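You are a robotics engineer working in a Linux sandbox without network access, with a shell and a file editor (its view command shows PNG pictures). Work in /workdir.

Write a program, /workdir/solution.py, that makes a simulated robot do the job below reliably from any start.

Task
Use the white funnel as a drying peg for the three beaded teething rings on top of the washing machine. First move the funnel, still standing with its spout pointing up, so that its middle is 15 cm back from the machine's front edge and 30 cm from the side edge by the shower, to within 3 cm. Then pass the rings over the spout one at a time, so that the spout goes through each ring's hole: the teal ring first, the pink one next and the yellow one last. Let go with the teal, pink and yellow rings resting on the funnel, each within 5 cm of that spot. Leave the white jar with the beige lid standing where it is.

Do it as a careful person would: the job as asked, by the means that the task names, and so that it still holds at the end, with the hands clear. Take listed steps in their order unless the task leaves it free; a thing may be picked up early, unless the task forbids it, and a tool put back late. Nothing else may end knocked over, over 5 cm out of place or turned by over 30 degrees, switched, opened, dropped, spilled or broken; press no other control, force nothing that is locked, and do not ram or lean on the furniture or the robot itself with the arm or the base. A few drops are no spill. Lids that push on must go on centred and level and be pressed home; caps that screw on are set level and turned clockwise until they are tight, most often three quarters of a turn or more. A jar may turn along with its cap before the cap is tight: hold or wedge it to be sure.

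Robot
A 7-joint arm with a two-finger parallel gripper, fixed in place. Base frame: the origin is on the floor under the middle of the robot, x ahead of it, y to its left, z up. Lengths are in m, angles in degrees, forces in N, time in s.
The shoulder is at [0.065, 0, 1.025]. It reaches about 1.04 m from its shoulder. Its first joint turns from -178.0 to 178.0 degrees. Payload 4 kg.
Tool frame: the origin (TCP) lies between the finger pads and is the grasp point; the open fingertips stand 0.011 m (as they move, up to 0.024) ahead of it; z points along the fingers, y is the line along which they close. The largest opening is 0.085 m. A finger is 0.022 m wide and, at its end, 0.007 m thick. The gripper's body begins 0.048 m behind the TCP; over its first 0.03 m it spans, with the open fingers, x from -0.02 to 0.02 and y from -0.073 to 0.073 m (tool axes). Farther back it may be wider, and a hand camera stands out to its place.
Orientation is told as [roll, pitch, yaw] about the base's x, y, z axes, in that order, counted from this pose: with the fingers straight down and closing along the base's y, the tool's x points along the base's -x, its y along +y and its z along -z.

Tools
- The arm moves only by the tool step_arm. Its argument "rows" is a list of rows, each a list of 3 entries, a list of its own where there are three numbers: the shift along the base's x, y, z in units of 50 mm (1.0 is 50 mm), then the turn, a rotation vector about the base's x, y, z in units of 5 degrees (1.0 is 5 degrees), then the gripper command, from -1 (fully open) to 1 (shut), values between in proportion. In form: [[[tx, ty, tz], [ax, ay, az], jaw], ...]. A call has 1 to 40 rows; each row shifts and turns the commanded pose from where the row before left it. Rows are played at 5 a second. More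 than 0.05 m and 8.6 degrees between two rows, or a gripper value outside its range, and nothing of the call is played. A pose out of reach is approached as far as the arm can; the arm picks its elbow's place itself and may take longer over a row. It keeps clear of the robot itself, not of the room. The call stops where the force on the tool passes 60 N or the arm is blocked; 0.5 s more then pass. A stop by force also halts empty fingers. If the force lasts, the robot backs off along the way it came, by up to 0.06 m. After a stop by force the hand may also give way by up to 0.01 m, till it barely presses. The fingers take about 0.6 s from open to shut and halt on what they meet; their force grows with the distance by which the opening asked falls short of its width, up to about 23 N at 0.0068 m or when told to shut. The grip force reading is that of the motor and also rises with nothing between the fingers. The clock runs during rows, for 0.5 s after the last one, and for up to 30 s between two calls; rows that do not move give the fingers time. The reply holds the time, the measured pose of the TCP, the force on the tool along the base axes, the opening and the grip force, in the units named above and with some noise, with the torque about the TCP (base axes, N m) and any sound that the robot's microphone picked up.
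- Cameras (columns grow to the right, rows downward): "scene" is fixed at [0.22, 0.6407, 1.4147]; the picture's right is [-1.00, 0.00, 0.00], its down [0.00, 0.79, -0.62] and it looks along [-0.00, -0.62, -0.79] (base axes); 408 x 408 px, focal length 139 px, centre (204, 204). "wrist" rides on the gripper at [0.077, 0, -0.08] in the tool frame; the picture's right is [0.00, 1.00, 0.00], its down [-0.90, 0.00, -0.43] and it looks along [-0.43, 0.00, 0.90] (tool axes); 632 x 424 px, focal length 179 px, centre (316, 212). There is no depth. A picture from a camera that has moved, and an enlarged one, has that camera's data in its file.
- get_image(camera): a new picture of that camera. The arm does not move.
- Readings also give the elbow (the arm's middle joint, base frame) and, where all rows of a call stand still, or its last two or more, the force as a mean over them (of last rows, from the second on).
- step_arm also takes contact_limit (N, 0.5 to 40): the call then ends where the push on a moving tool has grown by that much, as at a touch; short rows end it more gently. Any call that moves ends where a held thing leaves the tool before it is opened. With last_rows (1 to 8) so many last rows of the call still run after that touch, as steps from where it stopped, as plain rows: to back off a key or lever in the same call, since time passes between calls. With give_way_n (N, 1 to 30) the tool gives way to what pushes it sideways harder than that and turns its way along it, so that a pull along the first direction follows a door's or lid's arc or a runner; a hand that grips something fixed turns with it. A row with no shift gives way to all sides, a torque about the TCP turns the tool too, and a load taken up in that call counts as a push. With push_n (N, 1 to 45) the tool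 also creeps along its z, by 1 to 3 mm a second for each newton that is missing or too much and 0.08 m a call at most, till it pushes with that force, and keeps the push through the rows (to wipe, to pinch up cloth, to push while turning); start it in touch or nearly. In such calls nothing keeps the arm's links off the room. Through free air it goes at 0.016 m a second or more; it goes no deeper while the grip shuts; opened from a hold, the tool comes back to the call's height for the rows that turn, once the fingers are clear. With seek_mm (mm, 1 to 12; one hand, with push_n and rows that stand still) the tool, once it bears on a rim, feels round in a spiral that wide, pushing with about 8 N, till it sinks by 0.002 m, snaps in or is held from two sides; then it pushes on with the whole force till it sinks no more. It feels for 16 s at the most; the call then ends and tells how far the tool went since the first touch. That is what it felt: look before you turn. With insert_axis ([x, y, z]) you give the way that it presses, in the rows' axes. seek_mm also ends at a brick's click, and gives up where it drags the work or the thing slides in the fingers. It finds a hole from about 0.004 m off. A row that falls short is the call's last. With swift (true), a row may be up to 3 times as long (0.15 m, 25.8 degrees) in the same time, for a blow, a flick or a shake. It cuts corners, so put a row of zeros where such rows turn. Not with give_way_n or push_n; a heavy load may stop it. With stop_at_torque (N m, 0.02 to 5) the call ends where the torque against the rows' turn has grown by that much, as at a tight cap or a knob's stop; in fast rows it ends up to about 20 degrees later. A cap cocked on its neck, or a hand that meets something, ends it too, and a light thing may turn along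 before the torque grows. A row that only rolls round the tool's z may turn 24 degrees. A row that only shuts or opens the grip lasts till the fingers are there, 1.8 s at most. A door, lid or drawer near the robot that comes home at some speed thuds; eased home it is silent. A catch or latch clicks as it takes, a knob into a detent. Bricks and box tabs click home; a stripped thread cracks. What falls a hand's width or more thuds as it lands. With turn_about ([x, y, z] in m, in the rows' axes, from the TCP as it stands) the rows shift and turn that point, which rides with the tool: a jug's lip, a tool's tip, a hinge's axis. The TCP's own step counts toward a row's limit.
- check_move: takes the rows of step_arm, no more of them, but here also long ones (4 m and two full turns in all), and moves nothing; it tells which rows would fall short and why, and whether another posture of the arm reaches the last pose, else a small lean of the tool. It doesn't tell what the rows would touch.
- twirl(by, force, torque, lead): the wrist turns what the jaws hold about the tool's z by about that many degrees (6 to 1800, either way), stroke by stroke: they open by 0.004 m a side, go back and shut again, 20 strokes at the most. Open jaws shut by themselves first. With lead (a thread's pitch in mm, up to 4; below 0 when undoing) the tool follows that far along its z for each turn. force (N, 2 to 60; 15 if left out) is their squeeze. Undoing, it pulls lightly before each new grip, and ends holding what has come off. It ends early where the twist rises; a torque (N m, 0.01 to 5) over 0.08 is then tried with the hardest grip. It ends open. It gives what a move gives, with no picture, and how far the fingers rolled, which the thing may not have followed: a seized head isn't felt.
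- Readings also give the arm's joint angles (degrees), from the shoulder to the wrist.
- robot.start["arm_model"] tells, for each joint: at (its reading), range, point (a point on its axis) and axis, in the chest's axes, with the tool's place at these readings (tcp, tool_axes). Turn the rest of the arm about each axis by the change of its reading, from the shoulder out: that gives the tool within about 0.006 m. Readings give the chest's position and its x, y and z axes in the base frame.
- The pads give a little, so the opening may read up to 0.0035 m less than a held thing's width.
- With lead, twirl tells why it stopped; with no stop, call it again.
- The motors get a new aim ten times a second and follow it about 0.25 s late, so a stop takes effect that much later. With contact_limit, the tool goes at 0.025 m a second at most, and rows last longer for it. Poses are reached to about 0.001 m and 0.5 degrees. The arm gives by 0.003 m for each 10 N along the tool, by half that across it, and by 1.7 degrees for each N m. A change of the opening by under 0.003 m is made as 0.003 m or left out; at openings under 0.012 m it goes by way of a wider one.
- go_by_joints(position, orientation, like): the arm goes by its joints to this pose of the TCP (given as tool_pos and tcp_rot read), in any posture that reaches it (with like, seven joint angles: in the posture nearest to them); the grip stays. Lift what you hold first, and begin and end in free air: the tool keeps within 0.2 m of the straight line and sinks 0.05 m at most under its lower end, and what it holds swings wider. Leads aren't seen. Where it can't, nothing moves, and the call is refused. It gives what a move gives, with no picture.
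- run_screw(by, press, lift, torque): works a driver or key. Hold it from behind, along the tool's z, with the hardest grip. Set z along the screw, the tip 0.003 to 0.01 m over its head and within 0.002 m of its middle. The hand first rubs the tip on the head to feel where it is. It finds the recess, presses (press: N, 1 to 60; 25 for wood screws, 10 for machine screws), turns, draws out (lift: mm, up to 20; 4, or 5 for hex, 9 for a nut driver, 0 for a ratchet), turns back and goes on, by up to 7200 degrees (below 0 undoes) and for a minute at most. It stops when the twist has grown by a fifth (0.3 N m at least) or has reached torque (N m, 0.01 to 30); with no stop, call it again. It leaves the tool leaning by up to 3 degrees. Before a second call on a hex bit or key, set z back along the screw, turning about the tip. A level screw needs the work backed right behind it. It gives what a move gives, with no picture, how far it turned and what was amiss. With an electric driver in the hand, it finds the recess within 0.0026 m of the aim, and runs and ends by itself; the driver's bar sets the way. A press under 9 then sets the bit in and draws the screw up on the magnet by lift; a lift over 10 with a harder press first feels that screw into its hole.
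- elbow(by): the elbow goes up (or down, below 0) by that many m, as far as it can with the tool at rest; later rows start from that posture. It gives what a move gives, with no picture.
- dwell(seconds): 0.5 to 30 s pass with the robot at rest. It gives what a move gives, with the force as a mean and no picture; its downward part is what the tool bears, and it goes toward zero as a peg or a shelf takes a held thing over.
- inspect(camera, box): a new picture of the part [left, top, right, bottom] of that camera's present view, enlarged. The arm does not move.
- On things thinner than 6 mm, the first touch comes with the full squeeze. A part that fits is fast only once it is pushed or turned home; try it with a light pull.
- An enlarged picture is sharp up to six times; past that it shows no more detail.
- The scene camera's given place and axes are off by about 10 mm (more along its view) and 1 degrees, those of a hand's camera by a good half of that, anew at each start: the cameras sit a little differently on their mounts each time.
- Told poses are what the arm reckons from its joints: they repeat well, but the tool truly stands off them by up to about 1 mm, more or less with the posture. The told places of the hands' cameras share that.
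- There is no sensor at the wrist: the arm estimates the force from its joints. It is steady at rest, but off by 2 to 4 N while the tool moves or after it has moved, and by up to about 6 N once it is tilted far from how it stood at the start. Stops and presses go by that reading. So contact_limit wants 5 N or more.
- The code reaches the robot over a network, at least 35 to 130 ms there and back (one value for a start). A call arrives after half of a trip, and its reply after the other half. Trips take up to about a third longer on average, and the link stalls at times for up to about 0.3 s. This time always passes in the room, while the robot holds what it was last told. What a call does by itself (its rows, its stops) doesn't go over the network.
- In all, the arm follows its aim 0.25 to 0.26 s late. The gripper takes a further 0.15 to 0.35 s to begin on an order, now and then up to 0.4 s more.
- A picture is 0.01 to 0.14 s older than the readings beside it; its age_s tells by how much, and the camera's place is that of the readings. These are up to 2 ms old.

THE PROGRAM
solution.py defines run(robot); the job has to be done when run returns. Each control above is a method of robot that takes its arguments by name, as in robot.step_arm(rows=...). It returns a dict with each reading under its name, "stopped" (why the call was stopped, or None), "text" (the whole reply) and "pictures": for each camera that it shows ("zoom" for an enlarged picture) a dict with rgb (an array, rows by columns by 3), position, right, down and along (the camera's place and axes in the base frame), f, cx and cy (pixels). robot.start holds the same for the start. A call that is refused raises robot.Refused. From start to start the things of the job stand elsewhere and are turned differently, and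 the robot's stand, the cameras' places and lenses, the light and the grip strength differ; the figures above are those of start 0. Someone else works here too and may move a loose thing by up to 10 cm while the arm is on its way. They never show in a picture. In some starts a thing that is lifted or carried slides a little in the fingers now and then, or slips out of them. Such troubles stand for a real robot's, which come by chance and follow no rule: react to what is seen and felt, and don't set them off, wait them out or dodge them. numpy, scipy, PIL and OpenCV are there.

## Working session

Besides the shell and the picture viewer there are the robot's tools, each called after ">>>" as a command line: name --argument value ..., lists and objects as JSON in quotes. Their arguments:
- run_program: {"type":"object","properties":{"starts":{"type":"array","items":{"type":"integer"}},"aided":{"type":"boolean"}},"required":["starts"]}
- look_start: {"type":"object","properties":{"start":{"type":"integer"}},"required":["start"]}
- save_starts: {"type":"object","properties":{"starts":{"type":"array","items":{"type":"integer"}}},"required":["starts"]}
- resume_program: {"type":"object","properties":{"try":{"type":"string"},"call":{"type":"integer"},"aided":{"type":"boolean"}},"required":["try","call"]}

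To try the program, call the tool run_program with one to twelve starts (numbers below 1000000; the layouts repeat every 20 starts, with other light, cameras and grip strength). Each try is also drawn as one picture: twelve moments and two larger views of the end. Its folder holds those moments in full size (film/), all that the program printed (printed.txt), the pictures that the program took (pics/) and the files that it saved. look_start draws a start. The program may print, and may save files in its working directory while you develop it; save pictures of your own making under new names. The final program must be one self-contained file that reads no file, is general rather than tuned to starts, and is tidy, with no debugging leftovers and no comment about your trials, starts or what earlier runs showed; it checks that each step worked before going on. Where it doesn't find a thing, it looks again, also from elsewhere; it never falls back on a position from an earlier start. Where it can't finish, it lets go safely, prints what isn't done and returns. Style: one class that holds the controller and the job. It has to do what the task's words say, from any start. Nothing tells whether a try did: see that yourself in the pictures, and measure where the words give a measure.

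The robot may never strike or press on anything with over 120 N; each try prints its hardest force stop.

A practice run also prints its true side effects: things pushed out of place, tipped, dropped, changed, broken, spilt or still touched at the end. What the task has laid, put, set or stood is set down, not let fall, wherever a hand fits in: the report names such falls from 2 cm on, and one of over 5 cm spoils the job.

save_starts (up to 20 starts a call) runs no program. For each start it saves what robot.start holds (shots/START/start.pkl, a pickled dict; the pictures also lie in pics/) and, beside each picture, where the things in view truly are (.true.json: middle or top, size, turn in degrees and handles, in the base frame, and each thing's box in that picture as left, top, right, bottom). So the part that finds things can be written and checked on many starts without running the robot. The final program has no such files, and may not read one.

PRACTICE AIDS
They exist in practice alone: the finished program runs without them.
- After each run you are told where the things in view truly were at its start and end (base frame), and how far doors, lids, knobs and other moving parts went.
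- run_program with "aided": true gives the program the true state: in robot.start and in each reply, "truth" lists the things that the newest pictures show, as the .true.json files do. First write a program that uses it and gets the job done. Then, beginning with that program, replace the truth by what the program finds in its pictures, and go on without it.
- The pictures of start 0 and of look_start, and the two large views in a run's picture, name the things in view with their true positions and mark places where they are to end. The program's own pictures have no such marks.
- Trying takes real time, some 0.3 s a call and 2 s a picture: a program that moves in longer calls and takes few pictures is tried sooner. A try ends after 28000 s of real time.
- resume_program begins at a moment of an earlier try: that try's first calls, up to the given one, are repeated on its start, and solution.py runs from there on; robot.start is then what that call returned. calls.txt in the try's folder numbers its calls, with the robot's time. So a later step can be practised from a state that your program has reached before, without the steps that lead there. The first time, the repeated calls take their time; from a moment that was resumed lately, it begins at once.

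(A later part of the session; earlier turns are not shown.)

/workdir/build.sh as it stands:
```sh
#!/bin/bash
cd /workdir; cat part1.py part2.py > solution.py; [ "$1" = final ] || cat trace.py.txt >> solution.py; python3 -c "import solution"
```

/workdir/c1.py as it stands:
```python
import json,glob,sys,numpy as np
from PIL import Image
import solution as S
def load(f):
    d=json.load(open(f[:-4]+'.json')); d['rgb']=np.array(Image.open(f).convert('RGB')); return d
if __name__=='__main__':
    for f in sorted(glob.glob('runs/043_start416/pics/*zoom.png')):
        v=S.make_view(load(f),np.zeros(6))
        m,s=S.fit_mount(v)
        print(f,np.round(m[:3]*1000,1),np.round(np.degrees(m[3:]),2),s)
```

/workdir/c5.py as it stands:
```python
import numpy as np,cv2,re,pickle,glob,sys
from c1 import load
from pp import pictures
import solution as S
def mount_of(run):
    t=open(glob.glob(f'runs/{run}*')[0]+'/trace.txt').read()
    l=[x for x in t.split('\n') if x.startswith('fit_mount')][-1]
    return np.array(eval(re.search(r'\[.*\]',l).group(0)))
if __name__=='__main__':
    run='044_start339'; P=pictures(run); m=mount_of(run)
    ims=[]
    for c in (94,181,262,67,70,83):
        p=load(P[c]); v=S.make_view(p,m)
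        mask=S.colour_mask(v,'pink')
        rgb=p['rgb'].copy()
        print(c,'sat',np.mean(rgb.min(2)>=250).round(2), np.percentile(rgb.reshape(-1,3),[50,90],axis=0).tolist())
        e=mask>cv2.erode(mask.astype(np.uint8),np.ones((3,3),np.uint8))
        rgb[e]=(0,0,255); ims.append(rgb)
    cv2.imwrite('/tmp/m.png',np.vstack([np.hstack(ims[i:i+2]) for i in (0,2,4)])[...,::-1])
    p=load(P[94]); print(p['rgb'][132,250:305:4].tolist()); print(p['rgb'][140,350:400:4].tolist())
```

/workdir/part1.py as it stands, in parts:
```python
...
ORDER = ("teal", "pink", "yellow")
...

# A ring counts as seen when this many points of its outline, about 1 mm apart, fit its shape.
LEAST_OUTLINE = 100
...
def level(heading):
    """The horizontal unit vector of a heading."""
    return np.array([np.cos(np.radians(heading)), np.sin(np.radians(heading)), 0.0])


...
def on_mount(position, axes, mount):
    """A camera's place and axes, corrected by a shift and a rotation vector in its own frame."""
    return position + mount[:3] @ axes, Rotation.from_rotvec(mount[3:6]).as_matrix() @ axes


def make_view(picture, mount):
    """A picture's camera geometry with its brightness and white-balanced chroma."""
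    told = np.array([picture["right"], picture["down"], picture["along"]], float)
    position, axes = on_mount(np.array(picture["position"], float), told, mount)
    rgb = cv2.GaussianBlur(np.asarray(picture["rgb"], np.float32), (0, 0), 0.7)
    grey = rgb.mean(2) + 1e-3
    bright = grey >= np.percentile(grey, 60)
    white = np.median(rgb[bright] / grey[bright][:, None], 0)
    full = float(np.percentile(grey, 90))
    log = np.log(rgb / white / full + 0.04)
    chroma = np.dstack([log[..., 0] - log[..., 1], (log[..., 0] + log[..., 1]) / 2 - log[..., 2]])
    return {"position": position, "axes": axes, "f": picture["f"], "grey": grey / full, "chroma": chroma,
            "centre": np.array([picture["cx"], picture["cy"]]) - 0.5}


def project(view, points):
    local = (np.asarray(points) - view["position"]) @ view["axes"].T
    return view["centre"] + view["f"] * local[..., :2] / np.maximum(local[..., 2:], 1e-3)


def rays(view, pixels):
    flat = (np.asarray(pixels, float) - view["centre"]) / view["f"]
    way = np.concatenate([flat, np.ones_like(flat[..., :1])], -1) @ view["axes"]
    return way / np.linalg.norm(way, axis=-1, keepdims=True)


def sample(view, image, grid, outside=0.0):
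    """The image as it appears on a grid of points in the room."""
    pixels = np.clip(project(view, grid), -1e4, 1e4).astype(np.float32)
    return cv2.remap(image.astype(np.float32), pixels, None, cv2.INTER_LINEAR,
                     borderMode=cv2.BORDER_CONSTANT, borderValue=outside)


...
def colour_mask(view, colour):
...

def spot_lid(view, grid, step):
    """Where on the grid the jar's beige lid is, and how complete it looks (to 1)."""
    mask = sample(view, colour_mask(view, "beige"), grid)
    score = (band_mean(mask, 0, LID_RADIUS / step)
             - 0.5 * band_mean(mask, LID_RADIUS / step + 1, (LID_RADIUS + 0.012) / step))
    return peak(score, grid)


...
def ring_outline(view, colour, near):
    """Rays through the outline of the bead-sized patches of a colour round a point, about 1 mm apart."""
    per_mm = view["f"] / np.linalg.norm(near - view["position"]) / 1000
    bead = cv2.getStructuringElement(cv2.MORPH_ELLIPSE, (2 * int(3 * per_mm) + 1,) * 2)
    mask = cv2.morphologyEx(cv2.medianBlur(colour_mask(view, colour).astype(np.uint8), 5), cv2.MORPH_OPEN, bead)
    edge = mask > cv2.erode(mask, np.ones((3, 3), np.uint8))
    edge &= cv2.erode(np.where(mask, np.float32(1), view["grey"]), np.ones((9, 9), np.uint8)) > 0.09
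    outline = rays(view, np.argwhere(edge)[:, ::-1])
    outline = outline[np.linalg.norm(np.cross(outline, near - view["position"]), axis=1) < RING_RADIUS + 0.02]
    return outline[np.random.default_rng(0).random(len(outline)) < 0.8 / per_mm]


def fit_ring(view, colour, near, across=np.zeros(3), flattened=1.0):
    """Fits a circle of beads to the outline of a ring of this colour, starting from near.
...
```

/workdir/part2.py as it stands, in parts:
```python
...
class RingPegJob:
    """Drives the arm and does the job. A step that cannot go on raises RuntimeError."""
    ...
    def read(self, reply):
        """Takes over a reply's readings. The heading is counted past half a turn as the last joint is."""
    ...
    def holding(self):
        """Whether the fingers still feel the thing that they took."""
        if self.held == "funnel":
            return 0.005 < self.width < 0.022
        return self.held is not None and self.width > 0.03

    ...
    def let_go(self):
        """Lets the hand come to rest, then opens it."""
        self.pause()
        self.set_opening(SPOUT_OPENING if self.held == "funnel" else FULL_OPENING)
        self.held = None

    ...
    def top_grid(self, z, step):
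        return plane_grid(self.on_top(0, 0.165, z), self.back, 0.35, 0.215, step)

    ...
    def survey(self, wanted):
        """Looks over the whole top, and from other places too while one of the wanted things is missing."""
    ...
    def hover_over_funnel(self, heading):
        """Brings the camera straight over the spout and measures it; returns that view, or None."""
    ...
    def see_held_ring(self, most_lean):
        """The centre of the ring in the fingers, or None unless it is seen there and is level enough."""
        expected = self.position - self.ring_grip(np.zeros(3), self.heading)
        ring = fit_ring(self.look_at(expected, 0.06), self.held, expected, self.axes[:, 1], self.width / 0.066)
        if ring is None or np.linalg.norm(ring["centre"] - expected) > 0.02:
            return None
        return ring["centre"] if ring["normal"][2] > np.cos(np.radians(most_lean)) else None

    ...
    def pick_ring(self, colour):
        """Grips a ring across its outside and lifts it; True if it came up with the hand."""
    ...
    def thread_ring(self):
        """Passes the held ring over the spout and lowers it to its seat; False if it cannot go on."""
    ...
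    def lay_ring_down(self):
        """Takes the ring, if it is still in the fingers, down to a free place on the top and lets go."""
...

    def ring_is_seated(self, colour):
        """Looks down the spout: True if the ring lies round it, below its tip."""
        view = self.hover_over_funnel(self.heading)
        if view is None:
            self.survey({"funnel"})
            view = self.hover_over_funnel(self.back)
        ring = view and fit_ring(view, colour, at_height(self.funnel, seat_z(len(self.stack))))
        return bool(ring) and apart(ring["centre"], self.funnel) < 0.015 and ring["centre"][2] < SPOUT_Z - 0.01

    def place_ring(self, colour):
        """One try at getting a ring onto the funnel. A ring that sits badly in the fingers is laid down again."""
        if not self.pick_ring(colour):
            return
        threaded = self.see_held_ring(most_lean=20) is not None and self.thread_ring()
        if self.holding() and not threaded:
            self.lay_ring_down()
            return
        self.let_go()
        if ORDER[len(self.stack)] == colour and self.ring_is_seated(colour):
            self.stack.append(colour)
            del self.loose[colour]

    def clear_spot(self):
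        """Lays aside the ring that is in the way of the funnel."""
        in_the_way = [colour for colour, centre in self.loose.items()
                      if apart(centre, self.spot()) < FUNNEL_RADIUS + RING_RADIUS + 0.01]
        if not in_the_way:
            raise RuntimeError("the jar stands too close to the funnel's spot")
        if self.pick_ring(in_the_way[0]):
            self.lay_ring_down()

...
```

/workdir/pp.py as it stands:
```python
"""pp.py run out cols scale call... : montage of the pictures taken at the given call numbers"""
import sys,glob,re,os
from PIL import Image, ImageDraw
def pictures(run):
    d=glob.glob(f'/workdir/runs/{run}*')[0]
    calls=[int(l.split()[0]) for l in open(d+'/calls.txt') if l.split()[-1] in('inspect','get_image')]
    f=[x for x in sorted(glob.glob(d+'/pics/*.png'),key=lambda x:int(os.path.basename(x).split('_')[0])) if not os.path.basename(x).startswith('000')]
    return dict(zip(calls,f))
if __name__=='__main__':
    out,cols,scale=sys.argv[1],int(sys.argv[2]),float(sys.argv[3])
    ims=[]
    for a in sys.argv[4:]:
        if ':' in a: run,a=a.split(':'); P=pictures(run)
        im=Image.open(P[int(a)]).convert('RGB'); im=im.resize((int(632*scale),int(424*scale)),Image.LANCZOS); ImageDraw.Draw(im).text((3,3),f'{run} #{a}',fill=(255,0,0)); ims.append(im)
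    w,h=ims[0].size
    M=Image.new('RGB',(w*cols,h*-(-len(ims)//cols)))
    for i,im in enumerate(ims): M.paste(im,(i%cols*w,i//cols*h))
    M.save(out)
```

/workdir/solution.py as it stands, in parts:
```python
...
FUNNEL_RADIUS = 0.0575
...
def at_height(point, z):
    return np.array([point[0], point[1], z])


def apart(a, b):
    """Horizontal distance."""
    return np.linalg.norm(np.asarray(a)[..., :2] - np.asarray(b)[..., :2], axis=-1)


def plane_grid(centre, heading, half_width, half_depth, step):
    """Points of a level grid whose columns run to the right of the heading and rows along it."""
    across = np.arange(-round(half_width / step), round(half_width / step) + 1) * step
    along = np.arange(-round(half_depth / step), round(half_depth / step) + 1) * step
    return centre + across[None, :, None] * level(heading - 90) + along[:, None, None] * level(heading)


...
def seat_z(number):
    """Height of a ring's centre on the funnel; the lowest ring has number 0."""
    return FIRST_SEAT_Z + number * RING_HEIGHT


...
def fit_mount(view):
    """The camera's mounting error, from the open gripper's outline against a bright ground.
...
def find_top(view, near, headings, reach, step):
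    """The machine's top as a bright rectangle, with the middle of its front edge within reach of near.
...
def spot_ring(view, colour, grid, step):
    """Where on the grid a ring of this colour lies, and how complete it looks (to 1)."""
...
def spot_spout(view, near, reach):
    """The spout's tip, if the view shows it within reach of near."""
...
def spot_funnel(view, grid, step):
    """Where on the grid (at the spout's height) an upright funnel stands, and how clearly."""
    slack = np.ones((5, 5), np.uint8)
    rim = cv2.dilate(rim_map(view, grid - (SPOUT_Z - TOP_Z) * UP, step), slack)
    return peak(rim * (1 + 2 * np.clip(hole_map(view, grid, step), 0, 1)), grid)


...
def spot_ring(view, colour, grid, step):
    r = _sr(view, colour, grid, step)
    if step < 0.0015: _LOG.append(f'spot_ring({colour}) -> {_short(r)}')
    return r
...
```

View /tmp/m.png

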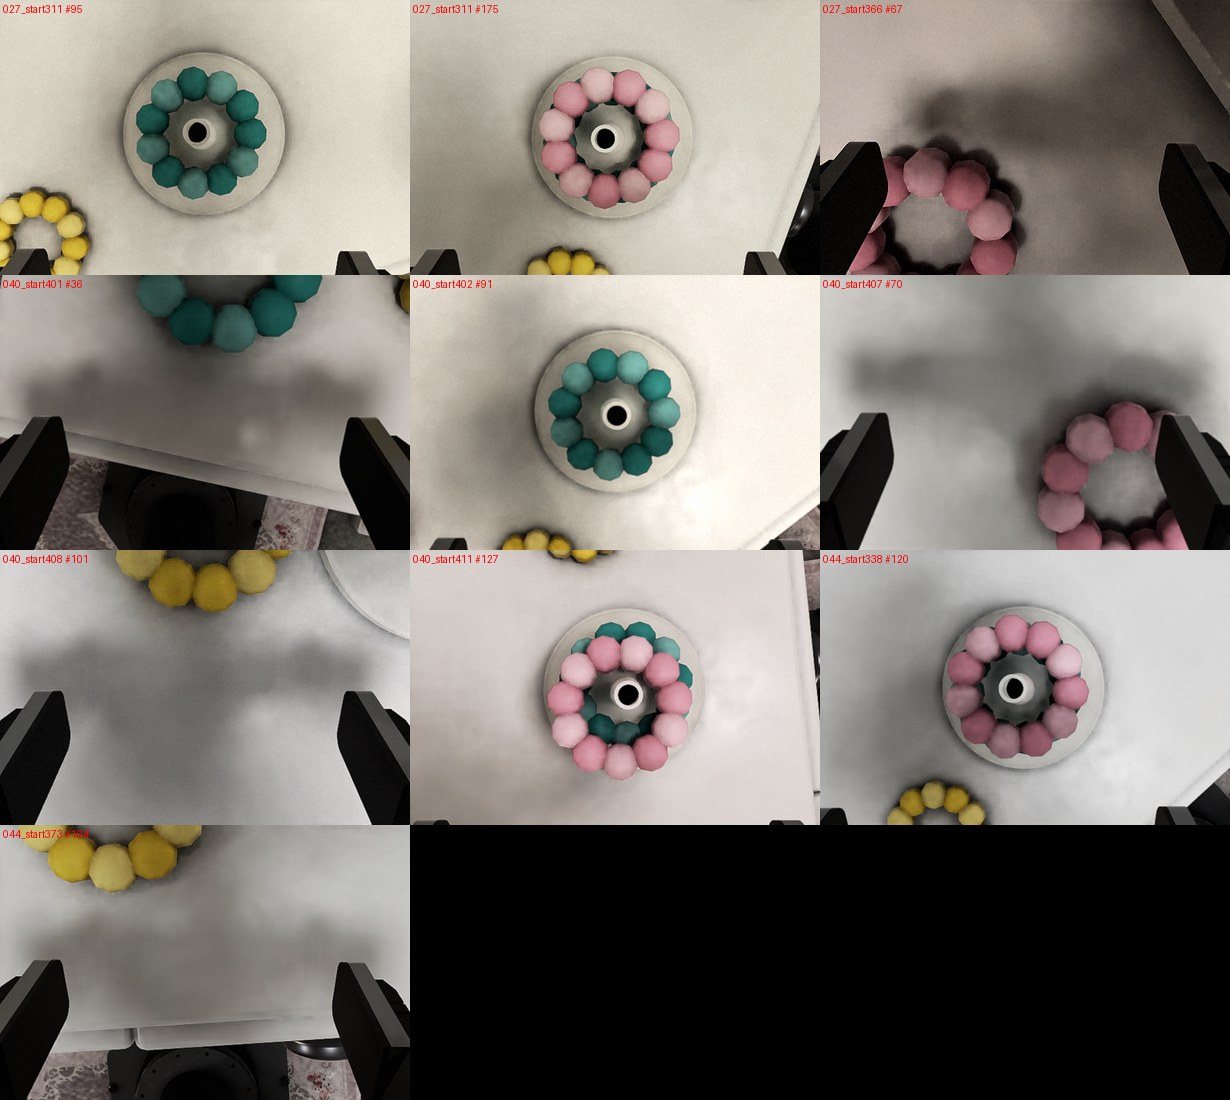

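```bash
cd /workdir && cp part1.py part1_v5.py && cp part2.py part2_v6.py && cat part1_v5.py part2_v6.py > old.py && python3 - <<'EOF'
s=open('part1.py').read()
s=s.replace('''    """A picture's camera geometry with its brightness and white-balanced chroma."""''','''    """A picture's camera geometry with its brightness, its white-balanced chroma and where it is overexposed."""''')
s=s.replace('''    bright = grey >= np.percentile(grey, 60)
''','''    unclipped = rgb.max(2) <= max(CLIPPED, rgb.max(2).min())
    bright = unclipped & (grey >= np.percentile(grey[unclipped], 60))
''')
s=s.replace('''"grey": grey / full, "chroma": chroma,
            "centre": np.array([picture["cx"], picture["cy"]]) - 0.5}''','''"grey": grey / full, "chroma": chroma,
            "glare": grey > GLARE, "centre": np.array([picture["cx"], picture["cy"]]) - 0.5}''')
s=s.replace('''    outline = rays(view, np.argwhere(edge)[:, ::-1])
''','''    edge &= cv2.erode(view["glare"].astype(np.uint8), np.ones((5, 5), np.uint8)) == 0
    outline = rays(view, np.argwhere(edge)[:, ::-1])
''')
s=s.replace('''# A ring counts as seen''','''# Pixel values from which colours fade, and from which a channel is cut off.
GLARE, CLIPPED = 232, 250

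# A ring counts as seen''')
open('part1.py','w').write(s)
EOF
./build.sh final; cat > c9.py <<'EOF'
import pickle,numpy as np,sys,collections
from c1 import load
import solution as S, old as O
F=pickle.load(open('fits.pkl','rb'))
target=float(sys.argv[1]); sel=sys.argv[2]; stride=int(sys.argv[3])
st=collections.defaultdict(list)
for o in [o for o in F if sel=='all' or o['colour']==sel or o['run'].endswith(sel)][::stride]:
    if o['run']=='044_start339' and o['kind']=='loose' and o['res'] is None: continue
    p=load(o['file'])
    if target:
        d=o['file'].rsplit('/',1)[0]
        ref=st.get(d)
        if ref is None:
            ref=np.percentile(load([x for x in F if x['run']==o['run'] and x['kind']=='seat'][0]['file'])['rgb'].mean(2),80); st[d]=ref
        if ref>245: continue
        p['rgb']=np.clip(p['rgb']*(target/ref),0,255).astype(np.uint8)
    elif p['rgb'].max()<232: continue
    args=[np.array(a) if isinstance(a,list) else a for a in o['args']]
    out=[]
    for M in (O,S):
        r=M.fit_ring(M.make_view(p,o['mount']),o['colour'],*args)
        out.append((r is None, None if r is None or o['res'] is None else 1000*np.r_[np.linalg.norm((r['centre']-o['res'][0])[:2]),abs(r['centre'][2]-o['res'][0][2])]))
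    if out[1][0]!=(o['res'] is None) or (out[1][1] is not None and (out[1][1]>[1.5,4]).any()): print(o['run'],o['call'],o['kind'],o['colour'],o['res'] is None,out,flush=True)
    if o['res'] is not None: st[(o['kind'],o['colour'])].append(out)
for k,v in st.items():
    if isinstance(k,tuple):
        print(k,len(v),*[f"| {n}: lost {sum(x[i][0] for x in v)} err p95 {np.round(np.percentile([x[i][1] for x in v if x[i][1] is not None] or [[0,0]],95,axis=0),1)}" for i,n in enumerate(('old','new'))])
EOF
export OMP_NUM_THREADS=1 OPENBLAS_NUM_THREADS=1; time python3 c9.py 0 all 1
```

```text
044_start339 85 held pink False [(False, array([0.05753014, 0.05081607])), (False, array([12.22929221, 33.27691718]))]
044_start339 94 seat pink True [(True, None), (False, None)]
044_start339 181 seat pink True [(True, None), (False, None)]
044_start339 235 loose pink False [(False, array([0.42903042, 2.27274633])), (True, None)]
044_start339 262 seat pink True [(True, None), (False, None)]
('loose', 'teal') 51 | old: lost 0 err p95 [0.1 0.1] | new: lost 0 err p95 [0.1 0.1]
('held', 'teal') 121 | old: lost 0 err p95 [0.1 0.1] | new: lost 0 err p95 [0.1 0.3]
('seat', 'teal') 28 | old: lost 0 err p95 [0.1 0.1] | new: lost 0 err p95 [0.1 0.1]
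('loose', 'pink') 61 | old: lost 0 err p95 [0.1 0.1] | new: lost 1 err p95 [0.1 0.1]
('held', 'pink') 138 | old: lost 0 err p95 [0.1 0.1] | new: lost 0 err p95 [0.2 1. ]
('seat', 'pink') 32 | old: lost 0 err p95 [0.1 0.1] | new: lost 0 err p95 [0.1 0.1]
('loose', 'yellow') 54 | old: lost 0 err p95 [0.1 0.1] | new: lost 0 err p95 [0.1 0.1]
('held', 'yellow') 126 | old: lost 0 err p95 [0.1 0.1] | new: lost 0 err p95 [0.1 0.1]
('seat', 'yellow') 30 | old: lost 0 err p95 [0.1 0.1] | new: lost 0 err p95 [0.1 0.1]
real	2m53.155s
user	2m47.952s
sys	0m4.465s
```

```bash
cd /workdir && export OMP_NUM_THREADS=1 OPENBLAS_NUM_THREADS=1; time python3 c9.py 310 pink 1
```

```text
027_start301 92 seat pink False [(True, None), (True, None)]
027_start307 92 seat pink False [(True, None), (True, None)]
027_start311 139 held pink False [(False, array([1.36307342, 4.90962451])), (False, array([1.87317892, 5.58377302]))]
027_start311 141 held pink False [(False, array([1.36674228, 4.55376435])), (False, array([2.08076871, 4.96862012]))]
027_start311 145 held pink False [(False, array([2.01252108, 0.87085653])), (False, array([3.62179443, 7.8969125 ]))]
027_start311 151 seat pink False [(True, None), (True, None)]
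027_start316 90 seat pink False [(True, None), (False, array([0.77236409, 9.31282619]))]
027_start324 110 seat pink False [(True, None), (True, None)]
027_start328 100 seat pink False [(True, None), (True, None)]
027_start341 81 held pink False [(False, array([0.93028988, 1.57349782])), (False, array([2.68532333, 3.57414988]))]
027_start341 83 held pink False [(False, array([3.66115039, 5.34682368])), (False, array([2.64254494, 3.49167725]))]
027_start341 85 held pink False [(False, array([0.2922515 , 0.59514365])), (False, array([1.20829172, 4.03167511]))]
027_start341 91 seat pink False [(True, None), (True, None)]
027_start357 91 seat pink False [(False, array([ 0.60559734, 12.04003916])), (True, None)]
027_start363 100 seat pink False [(False, array([0.16242797, 8.33650217])), (True, None)]
027_start366 93 held pink False [(False, array([0.06027645, 0.38400784])), (False, array([ 7.87794796, 14.14416453]))]
027_start366 95 held pink False [(False, array([0.92605089, 4.01302151])), (False, array([ 5.89090679, 11.00187955]))]
027_start366 103 seat pink False [(False, array([0.10559887, 1.53535972])), (True, None)]
040_start400 93 held pink False [(False, array([0.56973651, 1.88743932])), (False, array([2.32630427, 5.67078423]))]
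040_start400 95 held pink False [(False, array([0.09609227, 0.33672111])), (False, array([4.4623273 , 9.91159793]))]
040_start400 102 seat pink False [(True, None), (True, None)]
040_start401 92 held pink False [(False, array([0.25087438, 0.76333934])), (False, array([2.82302044, 4.8419203 ]))]
040_start401 94 held pink False [(False, array([0.3783147 , 1.32123166])), (False, array([2.06086789, 3.74882305]))]
040_start401 96 held pink False [(False, array([0.27773316, 1.22406034])), (False, array([3.89613299, 7.26204069]))]
040_start401 103 seat pink False [(True, None), (True, None)]
040_start402 117 held pink False [(False, array([0.91021261, 2.63323684])), (False, array([2.14440423, 4.55694524]))]
040_start402 119 held pink False [(False, array([0.61206533, 2.08345217])), (False, array([4.10530592, 8.2120119 ]))]
040_start402 126 seat pink False [(True, None), (True, None)]
040_start403 92 seat pink False [(True, None), (True, None)]
040_start404 102 held pink False [(False, array([1.032379  , 2.67238209])), (False, array([1.6345211 , 3.93331054]))]
040_start404 113 seat pink False [(True, None), (True, None)]
040_start405 82 held pink False [(False, array([2.17119461, 4.73773428])), (False, array([2.14912353, 4.49810388]))]
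040_start405 84 held pink False [(False, array([3.72111197, 7.92538911])), (False, array([3.25688909, 7.25195966]))]
040_start405 93 seat pink False [(False, array([0.38471334, 9.92669647])), (False, array([0.36811743, 7.12450721]))]
040_start406 82 held pink False [(False, array([1.13663748, 2.43558898])), (False, array([2.21379016, 4.52380446]))]
040_start406 84 held pink False [(False, array([0.6944215 , 1.18575595])), (False, array([1.61495841, 2.60669365]))]
040_start406 86 held pink False [(False, array([0.07182001, 0.58992247])), (False, array([ 9.25366037, 22.06512784]))]
040_start406 93 seat pink False [(True, None), (True, None)]
040_start407 96 held pink False [(False, array([0.69493818, 1.80741183])), (False, array([3.24129382, 8.03194158]))]
040_start407 98 held pink False [(False, array([1.2265906, 3.1064663])), (False, array([4.42246454, 8.01053135]))]
040_start407 105 seat pink False [(True, None), (True, None)]
040_start408 83 held pink False [(False, array([1.76672652, 4.82414539])), (False, array([1.92273676, 4.00846032]))]
040_start408 85 held pink False [(False, array([0.60968141, 2.08593553])), (False, array([2.62040039, 4.60005185]))]
040_start408 92 seat pink False [(True, None), (True, None)]
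040_start409 85 held pink False [(False, array([0.75690762, 2.27312791])), (False, array([2.24266711, 4.53452823]))]
040_start409 87 held pink False [(False, array([0.18597812, 0.02479853])), (False, array([ 7.51201722, 17.01386016]))]
040_start409 94 seat pink False [(False, array([ 0.16012358, 11.01746213])), (False, array([0.35598406, 7.5663225 ]))]
040_start410 85 held pink False [(False, array([1.26116412, 3.46619571])), (False, array([4.6985886 , 8.79410971]))]
040_start410 94 seat pink False [(True, None), (True, None)]
040_start411 82 held pink False [(False, array([0.03344178, 0.18879122])), (False, array([2.38416185, 4.28321945]))]
040_start411 84 held pink False [(False, array([0.65215534, 1.27523964])), (False, array([1.78458346, 3.01666838]))]
040_start411 86 held pink False [(False, array([0.02940868, 0.1322366 ])), (False, array([1.74948676, 2.48435979]))]
040_start411 93 seat pink False [(True, None), (True, None)]
044_start302 83 held pink False [(False, array([0.80399846, 3.06126153])), (False, array([2.71327085, 5.38710705]))]
044_start302 94 seat pink False [(False, array([0.85661984, 7.96961234])), (True, None)]
044_start322 101 seat pink False [(True, None), (True, None)]
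044_start338 84 held pink False [(False, array([1.24268592, 3.58124012])), (False, array([ 4.53391141, 11.35170699]))]
044_start338 86 held pink False [(False, array([ 9.53318757, 25.26722947])), (False, array([ 6.85622411, 17.14189861]))]
044_start338 95 seat pink False [(True, None), (True, None)]
044_start348 84 held pink False [(False, array([0.10025242, 0.1418137 ])), (False, array([1.56096244, 3.55731277]))]
044_start348 86 held pink False [(False, array([0.41635912, 0.6529144 ])), (False, array([1.91213354, 3.5978111 ]))]
044_start348 95 seat pink False [(True, None), (True, None)]
044_start350 96 seat pink False [(False, array([ 0.77623735, 11.12074362])), (True, None)]
044_start354 85 held pink False [(False, array([0.54213623, 1.37143022])), (False, array([6.11466326, 9.60075677]))]
044_start354 87 held pink False [(False, array([0.4634647 , 0.51726545])), (False, array([ 6.13661858, 10.10425789]))]
044_start354 89 held pink False [(False, array([0.27721245, 0.84339918])), (False, array([5.24340028, 7.12412915]))]
044_start354 96 seat pink False [(True, None), (True, None)]
044_start365 81 held pink False [(False, array([1.34607607, 2.50502982])), (False, array([1.70720922, 2.30715338]))]
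044_start365 83 held pink False [(True, None), (False, array([2.61152887, 3.98140488]))]
044_start365 85 held pink False [(False, array([0.36835286, 0.70557884])), (False, array([3.95186951, 6.60002774]))]
044_start365 92 seat pink False [(True, None), (True, None)]
044_start369 87 held pink False [(False, array([ 6.53493967, 14.96911985])), (False, array([3.75798549, 8.50649018]))]
044_start373 68 loose pink False [(False, array([0.2568926 , 0.88691302])), (True, None)]
044_start373 86 held pink False [(False, array([0.4312738 , 1.84165027])), (False, array([1.83553616, 6.2637553 ]))]
044_start373 88 held pink False [(False, array([0.11707874, 0.40660248])), (False, array([ 6.90247937, 16.74735578]))]
044_start373 95 seat pink False [(True, None), (True, None)]
('loose', 'pink') 76 | old: lost 0 err p95 [0.2 0.8] | new: lost 1 err p95 [0.1 0.7]
('held', 'pink') 139 | old: lost 4 err p95 [4.6 9.3] | new: lost 0 err p95 [ 5.9 10.2]
('seat', 'pink') 34 | old: lost 26 err p95 [ 0.8 11.7] | new: lost 27 err p95 [0.7 8.8]
real	4m11.927s
user	4m9.940s
sys	0m1.928s
```

```bash
cd /workdir && python3 - <<'EOF'
s=open('part1.py').read()
s=s.replace('''    unclipped = rgb.max(2) <= max(CLIPPED, rgb.max(2).min())
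    bright = unclipped & (grey >= np.percentile(grey[unclipped], 60))
''','''    bright = grey >= np.percentile(grey, 60)
''')
s=s.replace('''# Pixel values from which colours fade, and from which a channel is cut off.
GLARE, CLIPPED = 232, 250''','''# From this brightness on, pale colours fade into white.
GLARE = 232''')
open('part1.py','w').write(s)
EOF
./build.sh final; export OMP_NUM_THREADS=1 OPENBLAS_NUM_THREADS=1; python3 c9.py 0 339 1;  time python3 c9.py 310 pink 1 | grep -v "seat pink False \[(True, None), (True" | cut -c1-150
```

```text
044_start339 94 seat pink True [(True, None), (False, None)]
044_start339 181 seat pink True [(True, None), (False, None)]
044_start339 235 loose pink False [(False, array([0.42903042, 2.27274633])), (False, array([ 5.45002607, 18.6       ]))]
044_start339 262 seat pink True [(True, None), (False, None)]
('loose', 'teal') 2 | old: lost 0 err p95 [0.  0.1] | new: lost 0 err p95 [0.  0.1]
('held', 'teal') 4 | old: lost 0 err p95 [0.1 0.1] | new: lost 0 err p95 [0.1 0.1]
('seat', 'teal') 1 | old: lost 0 err p95 [0. 0.] | new: lost 0 err p95 [0. 0.]
('loose', 'pink') 6 | old: lost 0 err p95 [0.3 1.7] | new: lost 0 err p95 [ 4.1 14. ]
('held', 'pink') 12 | old: lost 0 err p95 [0.1 0.1] | new: lost 0 err p95 [0.3 0.9]
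027_start311 139 held pink False [(False, array([1.36307342, 4.90962451])), (False, array([1.60368154, 5.14490986]))]
027_start311 141 held pink False [(False, array([1.36674228, 4.55376435])), (False, array([1.74133814, 4.51750872]))]
027_start311 143 held pink False [(False, array([0.682935  , 2.47863948])), (False, array([1.35196372, 4.38583675]))]
027_start311 145 held pink False [(False, array([2.01252108, 0.87085653])), (False, array([1.58019204, 0.29439831]))]
027_start324 110 seat pink False [(True, None), (False, array([0.23575668, 9.40998577]))]
027_start328 100 seat pink False [(True, None), (False, array([0.34792756, 7.22071291]))]
027_start345 86 held pink False [(False, array([ 6.96584123, 12.46432654])), (False, array([ 6.96584123, 12.46432654]))]
027_start357 91 seat pink False [(False, array([ 0.60559734, 12.04003916])), (False, array([ 0.81789751, 11.21955566]))]
027_start363 100 seat pink False [(False, array([0.16242797, 8.33650217])), (False, array([0.12125504, 8.20052027]))]
027_start366 95 held pink False [(False, array([0.92605089, 4.01302151])), (False, array([1.16203807, 5.28444101]))]
040_start400 102 seat pink False [(True, None), (False, array([ 0.37386908, 10.84354706]))]
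040_start401 86 held pink False [(True, None), (True, None)]
040_start401 103 seat pink False [(True, None), (False, array([0.69354149, 8.47633585]))]
040_start402 117 held pink False [(False, array([0.91021261, 2.63323684])), (False, array([2.75226498, 6.24559148]))]
040_start402 126 seat pink False [(True, None), (False, array([ 0.50711288, 13.65970461]))]
040_start403 81 held pink False [(False, array([2.82974154, 5.88042679])), (False, array([2.71294119, 5.95460772]))]
040_start403 83 held pink False [(False, array([1.07726511, 2.43317701])), (False, array([2.02400896, 3.97090853]))]
040_start403 85 held pink False [(False, array([0.73153004, 1.58272301])), (False, array([3.01072111, 6.55558076]))]
040_start405 82 held pink False [(False, array([2.17119461, 4.73773428])), (False, array([2.17119461, 4.73773428]))]
040_start405 84 held pink False [(False, array([3.72111197, 7.92538911])), (False, array([2.85878883, 6.23414516]))]
040_start405 93 seat pink False [(False, array([0.38471334, 9.92669647])), (False, array([0.36299048, 8.90796211]))]
040_start406 93 seat pink False [(True, None), (False, array([0.70008926, 6.93702404]))]
040_start407 105 seat pink False [(True, None), (False, array([ 0.3849994 , 10.96848881]))]
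040_start409 94 seat pink False [(False, array([ 0.16012358, 11.01746213])), (False, array([0.18479016, 9.45145485]))]
040_start410 77 held pink False [(True, None), (True, None)]
040_start411 93 seat pink False [(True, None), (False, array([0.16623711, 7.88885717]))]
044_start302 94 seat pink False [(False, array([0.85661984, 7.96961234])), (False, array([0.31620284, 9.82587074]))]
044_start322 101 seat pink False [(True, None), (False, array([ 0.50123614, 10.75681572]))]
044_start334 96 seat pink False [(False, array([0.33574826, 9.8047317 ])), (False, array([0.30459963, 9.12821794]))]
044_start338 84 held pink False [(False, array([1.24268592, 3.58124012])), (False, array([1.60744407, 5.31217717]))]
044_start338 86 held pink False [(False, array([ 9.53318757, 25.26722947])), (False, array([ 9.89454356, 25.02500309]))]
044_start348 95 seat pink False [(True, None), (False, array([0.49634515, 8.16063978]))]
044_start350 96 seat pink False [(False, array([ 0.77623735, 11.12074362])), (False, array([0.68194051, 9.71308538]))]
044_start354 79 held pink False [(True, None), (True, None)]
044_start354 96 seat pink False [(True, None), (False, array([ 0.30947761, 10.16750099]))]
044_start365 75 held pink False [(False, array([21.38556305, 56.22117502])), (False, array([21.38556305, 56.22117502]))]
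044_start365 92 seat pink False [(True, None), (False, array([0.46336551, 8.44345791]))]
044_start369 83 held pink False [(False, array([ 7.55499905, 16.62461363])), (False, array([ 7.59347989, 16.69079473]))]
044_start369 94 seat pink False [(True, None), (False, array([0.79925782, 5.77377465]))]
('loose', 'pink') 76 | old: lost 0 err p95 [0.2 0.8] | new: lost 0 err p95 [0.2 0.7]
('held', 'pink') 139 | old: lost 4 err p95 [4.6 9.3] | new: lost 3 err p95 [2.7 6. ]
('seat', 'pink') 34 | old: lost 26 err p95 [ 0.8 11.7] | new: lost 8 err p95 [ 0.8 11.2]
real	4m23.213s
user	4m20.719s
sys	0m2.424s
```

```bash
cd /workdir && cp part1.py part1_v6.py && cat part1_v6.py part2_v6.py > old.py && python3 - <<'EOF'
s=open('part1.py').read()
old=s[s.index('def make_view('):s.index('def project(')]
new='''def chroma_of(rgb):
    """Red against green, and yellow against blue."""
    red, green, blue = np.moveaxis(np.log(rgb + 0.04), -1, 0)
    return np.stack([red - green, (red + green) / 2 - blue], -1)


def make_view(picture, mount):
    """A picture's camera geometry with its brightness, its white-balanced chroma and where it is overexposed."""
    told = np.array([picture["right"], picture["down"], picture["along"]], float)
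    position, axes = on_mount(np.array(picture["position"], float), told, mount)
    rgb = cv2.GaussianBlur(np.asarray(picture["rgb"], np.float32), (0, 0), 0.7)
    grey = rgb.mean(2) + 1e-3
    full = float(np.percentile(grey, 90))
    plain = (rgb.max(2) < CLIPPED) & (np.abs(chroma_of(rgb / full)) < [0.11, 0.22]).all(2)
    plain |= not plain.any()
    bright = plain & (grey >= np.percentile(grey[plain], 60))
    white = np.median(rgb[bright] / grey[bright][:, None], 0)
    return {"position": position, "axes": axes, "centre": np.array([picture["cx"], picture["cy"]]) - 0.5,
            "f": picture["f"], "grey": grey / full, "chroma": chroma_of(rgb / white / full), "glare": grey > GLARE}


'''
s=s.replace(old,new)
s=s.replace('''# From this brightness on, pale colours fade into white.
GLARE = 232''','''# Pixel values from which pale colours fade into white, and from which a channel is cut off.
GLARE, CLIPPED = 232, 250''')
open('part1.py','w').write(s)
EOF
./build.sh final; export OMP_NUM_THREADS=1 OPENBLAS_NUM_THREADS=1; python3 c9.py 0 339 1;  time python3 c9.py 310 pink 1 | grep -v "seat pink False" | cut -c1-150
```

```text
044_start339 85 held pink False [(False, array([0.08555037, 0.02912001])), (False, array([2.06066029, 5.75406456]))]
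044_start339 94 seat pink True [(False, None), (False, None)]
044_start339 181 seat pink True [(False, None), (False, None)]
044_start339 235 loose pink False [(False, array([ 5.45002607, 18.6       ])), (False, array([ 5.04896579, 18.6       ]))]
044_start339 262 seat pink True [(False, None), (False, None)]
('loose', 'teal') 2 | old: lost 0 err p95 [0.  0.1] | new: lost 0 err p95 [0.1 0.2]
('held', 'teal') 4 | old: lost 0 err p95 [0.1 0.1] | new: lost 0 err p95 [0.1 0.5]
('seat', 'teal') 1 | old: lost 0 err p95 [0. 0.] | new: lost 0 err p95 [0.  0.1]
('loose', 'pink') 6 | old: lost 0 err p95 [ 4.1 14. ] | new: lost 0 err p95 [ 3.8 14.2]
('held', 'pink') 12 | old: lost 0 err p95 [0.3 0.9] | new: lost 0 err p95 [1.5 4.5]
027_start311 141 held pink False [(False, array([1.74133814, 4.51750872])), (False, array([2.49153256, 6.17046228]))]
027_start311 143 held pink False [(False, array([1.35196372, 4.38583675])), (False, array([1.55824116, 3.86437263]))]
027_start311 145 held pink False [(False, array([1.58019204, 0.29439831])), (False, array([3.1189245 , 6.78638919]))]
027_start341 81 held pink False [(False, array([1.09682076, 2.3283439 ])), (False, array([2.88985051, 4.15238056]))]
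027_start341 83 held pink False [(False, array([0.56450427, 1.24353191])), (False, array([2.73969195, 3.71013408]))]
027_start366 93 held pink False [(False, array([0.18582718, 0.60955991])), (False, array([2.30315039, 5.37271413]))]
027_start366 95 held pink False [(False, array([1.16203807, 5.28444101])), (False, array([ 5.29365635, 11.42542207]))]
040_start400 93 held pink False [(False, array([0.42269578, 1.67422481])), (False, array([1.73958919, 4.69043903]))]
040_start401 92 held pink False [(False, array([0.07422449, 0.20197931])), (False, array([2.68456014, 4.65694844]))]
040_start401 96 held pink False [(False, array([0.46690438, 1.81160333])), (False, array([ 5.44195658, 12.56795419]))]
040_start402 117 held pink False [(False, array([2.75226498, 6.24559148])), (False, array([2.11032836, 4.46393721]))]
040_start402 119 held pink False [(False, array([0.58185137, 2.31379872])), (False, array([ 5.34868849, 10.61499252]))]
040_start404 102 held pink False [(False, array([0.26790422, 0.86835682])), (False, array([1.70707898, 3.88603337]))]
040_start404 106 held pink False [(False, array([0.08916406, 0.19767084])), (False, array([6.02727817, 3.99949182]))]
040_start405 82 held pink False [(False, array([2.17119461, 4.73773428])), (False, array([2.56817013, 5.48573671]))]
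040_start405 84 held pink False [(False, array([2.85878883, 6.23414516])), (False, array([15.46002586, 19.1856003 ]))]
040_start406 82 held pink False [(False, array([1.20432136, 2.62808155])), (False, array([2.17385265, 3.95244146]))]
040_start406 84 held pink False [(False, array([0.21309114, 0.33181764])), (False, array([3.3188923 , 5.86224605]))]
040_start407 96 held pink False [(False, array([0.8974308 , 3.33933079])), (False, array([1.66220357, 4.649034  ]))]
040_start407 98 held pink False [(False, array([0.96982081, 2.30552481])), (False, array([2.51423733, 4.97538497]))]
040_start408 83 held pink False [(False, array([1.4518996 , 3.02690469])), (False, array([1.95807672, 3.99670074]))]
040_start408 85 held pink False [(False, array([0.23770539, 0.90902792])), (False, array([2.55844389, 4.92526597]))]
040_start409 85 held pink False [(False, array([0.66485591, 1.58120506])), (False, array([2.4549839 , 5.13789345]))]
040_start410 83 held pink False [(False, array([0.36068027, 0.69535162])), (False, array([1.51807743, 3.81128004]))]
040_start410 85 held pink False [(False, array([0.65075592, 1.47087339])), (False, array([4.27961947, 9.64297944]))]
040_start411 82 held pink False [(False, array([0.05503267, 0.14607372])), (False, array([3.46683527, 6.07225202]))]
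040_start411 84 held pink False [(False, array([0.30479919, 0.34263422])), (False, array([1.63230897, 2.71106912]))]
040_start411 86 held pink False [(False, array([0.07541048, 0.00053713])), (False, array([ 7.94214525, 15.72084551]))]
044_start302 83 held pink False [(False, array([0.67439014, 2.49317073])), (False, array([3.46997596, 6.85254555]))]
044_start302 85 held pink False [(False, array([0.70260669, 2.0586784 ])), (False, array([1.67076021, 4.31442462]))]
044_start338 84 held pink False [(False, array([1.60744407, 5.31217717])), (False, array([ 4.53391141, 11.35170699]))]
044_start338 86 held pink False [(False, array([ 9.89454356, 25.02500309])), (False, array([ 8.24526363, 21.09697983]))]
044_start348 84 held pink False [(False, array([0.18573435, 0.61415646])), (False, array([1.51349322, 3.05744484]))]
044_start354 85 held pink False [(False, array([0.37765711, 1.2497369 ])), (False, array([5.60908433, 8.603542  ]))]
044_start354 87 held pink False [(False, array([0.41166197, 0.58207926])), (False, array([5.96608807, 9.82832614]))]
044_start354 89 held pink False [(False, array([0.20540526, 0.70918484])), (False, array([4.80525895, 8.32439936]))]
044_start365 81 held pink False [(False, array([0.64637658, 0.31040816])), (False, array([1.68115179, 2.28480842]))]
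044_start365 83 held pink False [(False, array([1.37483577, 3.06715604])), (False, array([2.75390848, 4.10367595]))]
044_start365 85 held pink False [(False, array([0.15721827, 0.33372545])), (False, array([1.98774555, 3.18244449]))]
044_start369 87 held pink False [(False, array([0.14406002, 0.34869193])), (False, array([ 6.67826266, 14.03521655]))]
044_start373 86 held pink False [(False, array([0.41713738, 1.2457006 ])), (False, array([1.47251399, 4.61055576]))]
044_start373 88 held pink False [(False, array([0.1776081 , 0.54347712])), (False, array([2.1042966 , 8.04261851]))]
('loose', 'pink') 76 | old: lost 0 err p95 [0.2 0.7] | new: lost 0 err p95 [0.2 0.5]
('held', 'pink') 139 | old: lost 3 err p95 [2.7 6. ] | new: lost 0 err p95 [ 5.5 10.7]
('seat', 'pink') 34 | old: lost 8 err p95 [ 0.8 11.2] | new: lost 29 err p95 [0.3 5.9]
real	4m28.310s
user	4m25.886s
sys	0m2.256s
```

```bash
cd /workdir && cp part1_v6.py part1.py && python3 - <<'EOF'
s=open('part1.py').read()
new='''def encircles(view, colour, point):
    """Whether beads of this colour lie all round a point; overexposure may have wiped out every other one."""
    ways = np.array([level(angle) for angle in range(0, 360, 10)])
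    spokes = point + np.arange(0.01, 0.05, 0.001)[:, None, None] * ways
    crossed = sample(view, colour_mask(view, colour), spokes).sum(0) > 3
    return bool(np.convolve(np.tile(crossed, 2), np.ones(8), "valid").all())


def spot_lid('''
s=s.replace('def spot_lid(',new,1)
open('part1.py','w').write(s)
EOF
./build.sh final; cat > c10.py <<'EOF'
import pickle,numpy as np,sys,collections,re,glob
from c1 import load
from pp import pictures
import solution as S
F=pickle.load(open('fits.pkl','rb'))
def gap(view,colour,point):
    ways = np.array([S.level(angle) for angle in range(0, 360, 10)])
    spokes = point + np.arange(0.01, 0.05, 0.001)[:, None, None] * ways
    c = S.sample(view, S.colour_mask(view, colour), spokes).sum(0) > 3
    return max(len(x) for x in ''.join('x' if a else '.' for a in np.tile(c,2)).split('x'))
for target in (0,280,310,350,400):
    R=collections.defaultdict(list)
    for o in F:
        if o['kind']!='seat': continue
        p=load(o['file']); ref=np.percentile(p['rgb'].mean(2),80)
        if target:
            if ref>245: continue
            p['rgb']=np.clip(p['rgb']*(target/ref),0,255).astype(np.uint8)
        v=S.make_view(p,o['mount']); pt=np.array(o['args'][0]); c=o['colour']
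        there=o['res'] is not None or o['run'].endswith('339')
        R[(c,there)].append(gap(v,c,pt))
        assert S.encircles(v,c,pt)==(R[(c,there)][-1]<8)
        i=S.ORDER.index(c)
        if i<2: R[(S.ORDER[i+1],False)].append(gap(v,S.ORDER[i+1],pt+[0,0,0.017]))
    print(target,{k:(len(v),max(v) if k[1] else min(v)) for k,v in sorted(R.items())})
EOF
export OMP_NUM_THREADS=1 OPENBLAS_NUM_THREADS=1; python3 c10.py; for c in teal pink; do grep -h "^spot_ring($c" runs/0{27,40,44}_*/trace.txt | sed -E 's/.*, ([0-9.e-]+)\)$/\1/' | sort -n | head -8 | tr '\n' ' '; echo; done
```

```text
0 {('pink', False): (38, 72), ('pink', True): (38, 1), ('teal', True): (36, 0), ('yellow', False): (43, 72), ('yellow', True): (35, 0)}
280 {('pink', False): (36, 72), ('pink', True): (33, 3), ('teal', True): (34, 0), ('yellow', False): (38, 72), ('yellow', True): (33, 0)}
310 {('pink', False): (36, 72), ('pink', True): (33, 5), ('teal', True): (34, 0), ('yellow', False): (38, 72), ('yellow', True): (33, 0)}
350 {('pink', False): (36, 72), ('pink', True): (33, 5), ('teal', True): (34, 0), ('yellow', False): (38, 72), ('yellow', True): (33, 3)}
400 {('pink', False): (36, 72), ('pink', True): (33, 22), ('teal', True): (34, 0), ('yellow', False): (38, 72), ('yellow', True): (33, 3)}
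0.7311 0.7408 0.7509 0.7614 0.7644 0.7679 0.7692 0.7705 
0.7406 0.7576 0.7697 0.7699 0.7733 0.7793 0.7858 0.7864 
```

```bash
cd /workdir && python3 - <<'EOF'
s=open('part2.py').read()
old=s[s.index('    def ring_is_seated('):s.index('    def clear_spot(')]
new='''    def ring_is_seated(self, colour):
        """Looks down the spout: if the ring lies round it, counts it to the stack and returns True."""
        view = self.hover_over_funnel(self.heading)
        if view is None:
            self.survey({"funnel"})
            view = self.hover_over_funnel(self.back)
        if view is None or not encircles(view, colour, at_height(self.funnel, seat_z(len(self.stack)))):
            return False
        self.stack.append(colour)
        del self.loose[colour]
        return True

    def place_ring(self, colour):
        """One try at getting a ring onto the funnel. A ring that sits badly in the fingers is laid down again."""
        if apart(self.loose[colour], self.funnel) < FUNNEL_RADIUS and self.ring_is_seated(colour):
            return
        if not self.pick_ring(colour):
            return
        threaded = self.see_held_ring(most_lean=20) is not None and self.thread_ring()
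        if self.holding() and not threaded:
            self.lay_ring_down()
            return
        self.let_go()
        if ORDER[len(self.stack)] == colour:
            self.ring_is_seated(colour)

'''
open('part2.py','w').write(s.replace(old,new))
EOF
./build.sh final; cat > c11.py <<'EOF'
"""other detectors under overexposure"""
import numpy as np,re,glob,collections,sys
from pp import pictures
from c5 import mount_of
from c1 import load
import solution as S
target=float(sys.argv[1])
R=collections.defaultdict(list)
for d in sorted(glob.glob('runs/04[04]_start*')):
    run=d[5:]
    t=open(d+'/trace.txt').read().split('\n'); P=pictures(run); m=mount_of(run)
    calls=[];last=None
    for i,l in enumerate(t):
        g=re.match(r'#(\d+) (inspect|get_image)',l)
        if g: last=int(g.group(1))
        elif not l.startswith('#'): calls.append((last,l))
    seat=[c for c,l in calls if l.startswith('ring_is_seated')][0]
    ref=np.percentile(load(P[seat])['rgb'].mean(2),80)
    if ref>245: continue
    def view(c,mount=m):
        p=load(P[c]); p['rgb']=np.clip(p['rgb']*(target/ref),0,255).astype(np.uint8); return S.make_view(p,mount)
    vec=lambda s:[np.array(eval(x)) for x in re.findall(r'\[.*?\]',s)]
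    J=S.RingPegJob.__new__(S.RingPegJob); J.jar=None;J.loose={};J.held=None;J.stack=[]
    tops=[(c,l) for c,l in calls if l.startswith('find_top')]
    J.front=vec(tops[-1][1])[0]; J.back=float(tops[-1][1].split('],')[1].split(',')[0])
    f,h,cl=S.find_top(view(tops[-1][0]),J.front,J.back+np.arange(-4,4.1,0.5),0.04,0.002); R['top'].append((cl,S.apart(f,J.front)))
    c=[c for c,l in calls if l.startswith('fit_mount')][-1]; m2,sh=S.fit_mount(view(c,np.zeros(6))); R['mount'].append((sh,np.linalg.norm((m2-m)[:3])))
    for c,l in calls:
        if l.startswith('spot_ring(pink'):
            ce=vec(l)[0]; r=S.spot_ring(view(c),'pink',S.plane_grid(ce,0,0.07,0.07,0.001),0.001); R['topring'].append((r[1],S.apart(r[0],ce)))
        if l.startswith('spot_spout') and not l.endswith('None'):
            a=vec(l); reach=float(l.split('], ')[1].split(')')[0]); r=S.spot_spout(view(c),a[0],reach); R['spout'].append((r is not None,0 if r is None else S.apart(r,a[1])))
        if l.startswith('spot_funnel'):
            v=view(c); tip,cl=S.spot_funnel(v,J.top_grid(S.SPOUT_Z,0.001),0.001); R['funnel'].append((cl,S.apart(tip,vec(l)[0])))
            if 'first' not in J.__dict__:
                J.first=1; v0=S.make_view(load(P[c]),m)
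                a,b=[S.spot_lid(x,J.top_grid(S.LID_Z,0.002),0.002) for x in (v0,v)]; R['lid'].append((b[1],S.apart(a[0],b[0]))); R['lid0'].append((a[1],0))
                a,b=[S.spot_ring(x,'pink',J.top_grid(S.RING_Z,0.002),0.002) for x in (v0,v)]; R['pink'].append((b[1],S.apart(a[0],b[0])))
for k,v in R.items():
    v=np.array(v,float); print(k,len(v),'lowest scores',np.round(np.sort(v[:,0])[:8],2),'largest errors',np.round(np.sort(v[:,1])[-6:]*1000,1))
EOF
export OMP_NUM_THREADS=1 OPENBLAS_NUM_THREADS=1; time python3 c11.py 310; grep -E "^(spot_funnel|find_top|fit_mount|note_things)" runs/044_start339/trace.txt | head -14
```

```text
top 22 lowest scores [0.48 0.48 0.48 0.52 0.54 0.56 0.57 0.6 ] largest errors [2.  2.  2.  2.8 4.  4. ]
mount 22 lowest scores [0.92 0.93 0.96 0.96 0.96 0.97 0.97 0.97] largest errors [0.1 0.1 0.1 0.1 0.1 0.3]
funnel 120 lowest scores [0.23 0.31 0.31 0.33 0.35 0.38 0.42 0.47] largest errors [  1.4   1.4   1.4   1.4   2.3 162.5]
lid 22 lowest scores [0.14 0.14 0.16 0.25 0.26 0.31 0.32 0.33] largest errors [424.7 443.1 479.9 489.7 499.1 509.9]
lid0 22 lowest scores [0.49 0.58 0.58 0.59 0.61 0.62 0.66 0.72] largest errors [0. 0. 0. 0. 0. 0.]
pink 22 lowest scores [0.42 0.44 0.52 0.52 0.53 0.54 0.54 0.58] largest errors [6.  6.3 6.3 6.3 7.2 7.2]
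spout 206 lowest scores [1. 1. 1. 1. 1. 1. 1. 1.] largest errors [0.7 0.7 0.7 0.7 0.9 1.1]
topring 23 lowest scores [0.34 0.36 0.39 0.39 0.4  0.41 0.41 0.41] largest errors [5.  5.  5.  5.1 5.1 5.1]
find_top() -> ([0.4257, 0.2107, 0.85], 46.73, 0.546)
fit_mount() -> ([-0.0014, 0.0071, -0.0116, 0.0016, -0.0104, -0.0014], 0.9554)
find_top() -> ([0.4256, 0.2163, 0.85], 45.23, 0.5392)
spot_funnel() -> ([0.6255, 0.2886, 0.975], 0.5519)
note_things() -> {'pink', 'yellow', 'teal'}
note_things() -> {'pink', 'yellow', 'teal'}
spot_funnel() -> ([0.6255, 0.2886, 0.975], 0.8778)
note_things() -> {'pink', 'yellow', 'jar', 'teal'}
note_things() -> {'pink', 'yellow'}
spot_funnel() -> ([0.5299, 0.3228, 0.975], 1.405)
note_things() -> {'pink', 'yellow', 'teal'}
note_things() -> {'pink', 'yellow', 'teal'}
spot_funnel() -> ([0.5292, 0.3221, 0.975], 0.8775)
note_things() -> {'pink', 'yellow'}
real	0m35.653s
user	0m34.294s
sys	0m1.311s
```

```bash
cd /workdir && grep -E "inspect|get_image" runs/044_start339/calls.txt | head -9; python3 - <<'EOF'
from pp import pictures
from c1 import load
import numpy as np
P=pictures('044_start339')
print(list(P)[:10])
EOF
python3 pp.py /tmp/m.png 2 1 044_start339:$(python3 -c "
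from pp import pictures
print(*list(pictures('044_start339'))[2:8])")
```

```text
2 5.9 s get_image
5 11.6 s inspect
7 14.2 s get_image
8 14.4 s inspect
9 14.6 s get_image
11 16.4 s inspect
14 19.9 s inspect
15 20.1 s get_image
17 21.9 s inspect
[2, 5, 7, 8, 9, 11, 14, 15, 17, 19]
```

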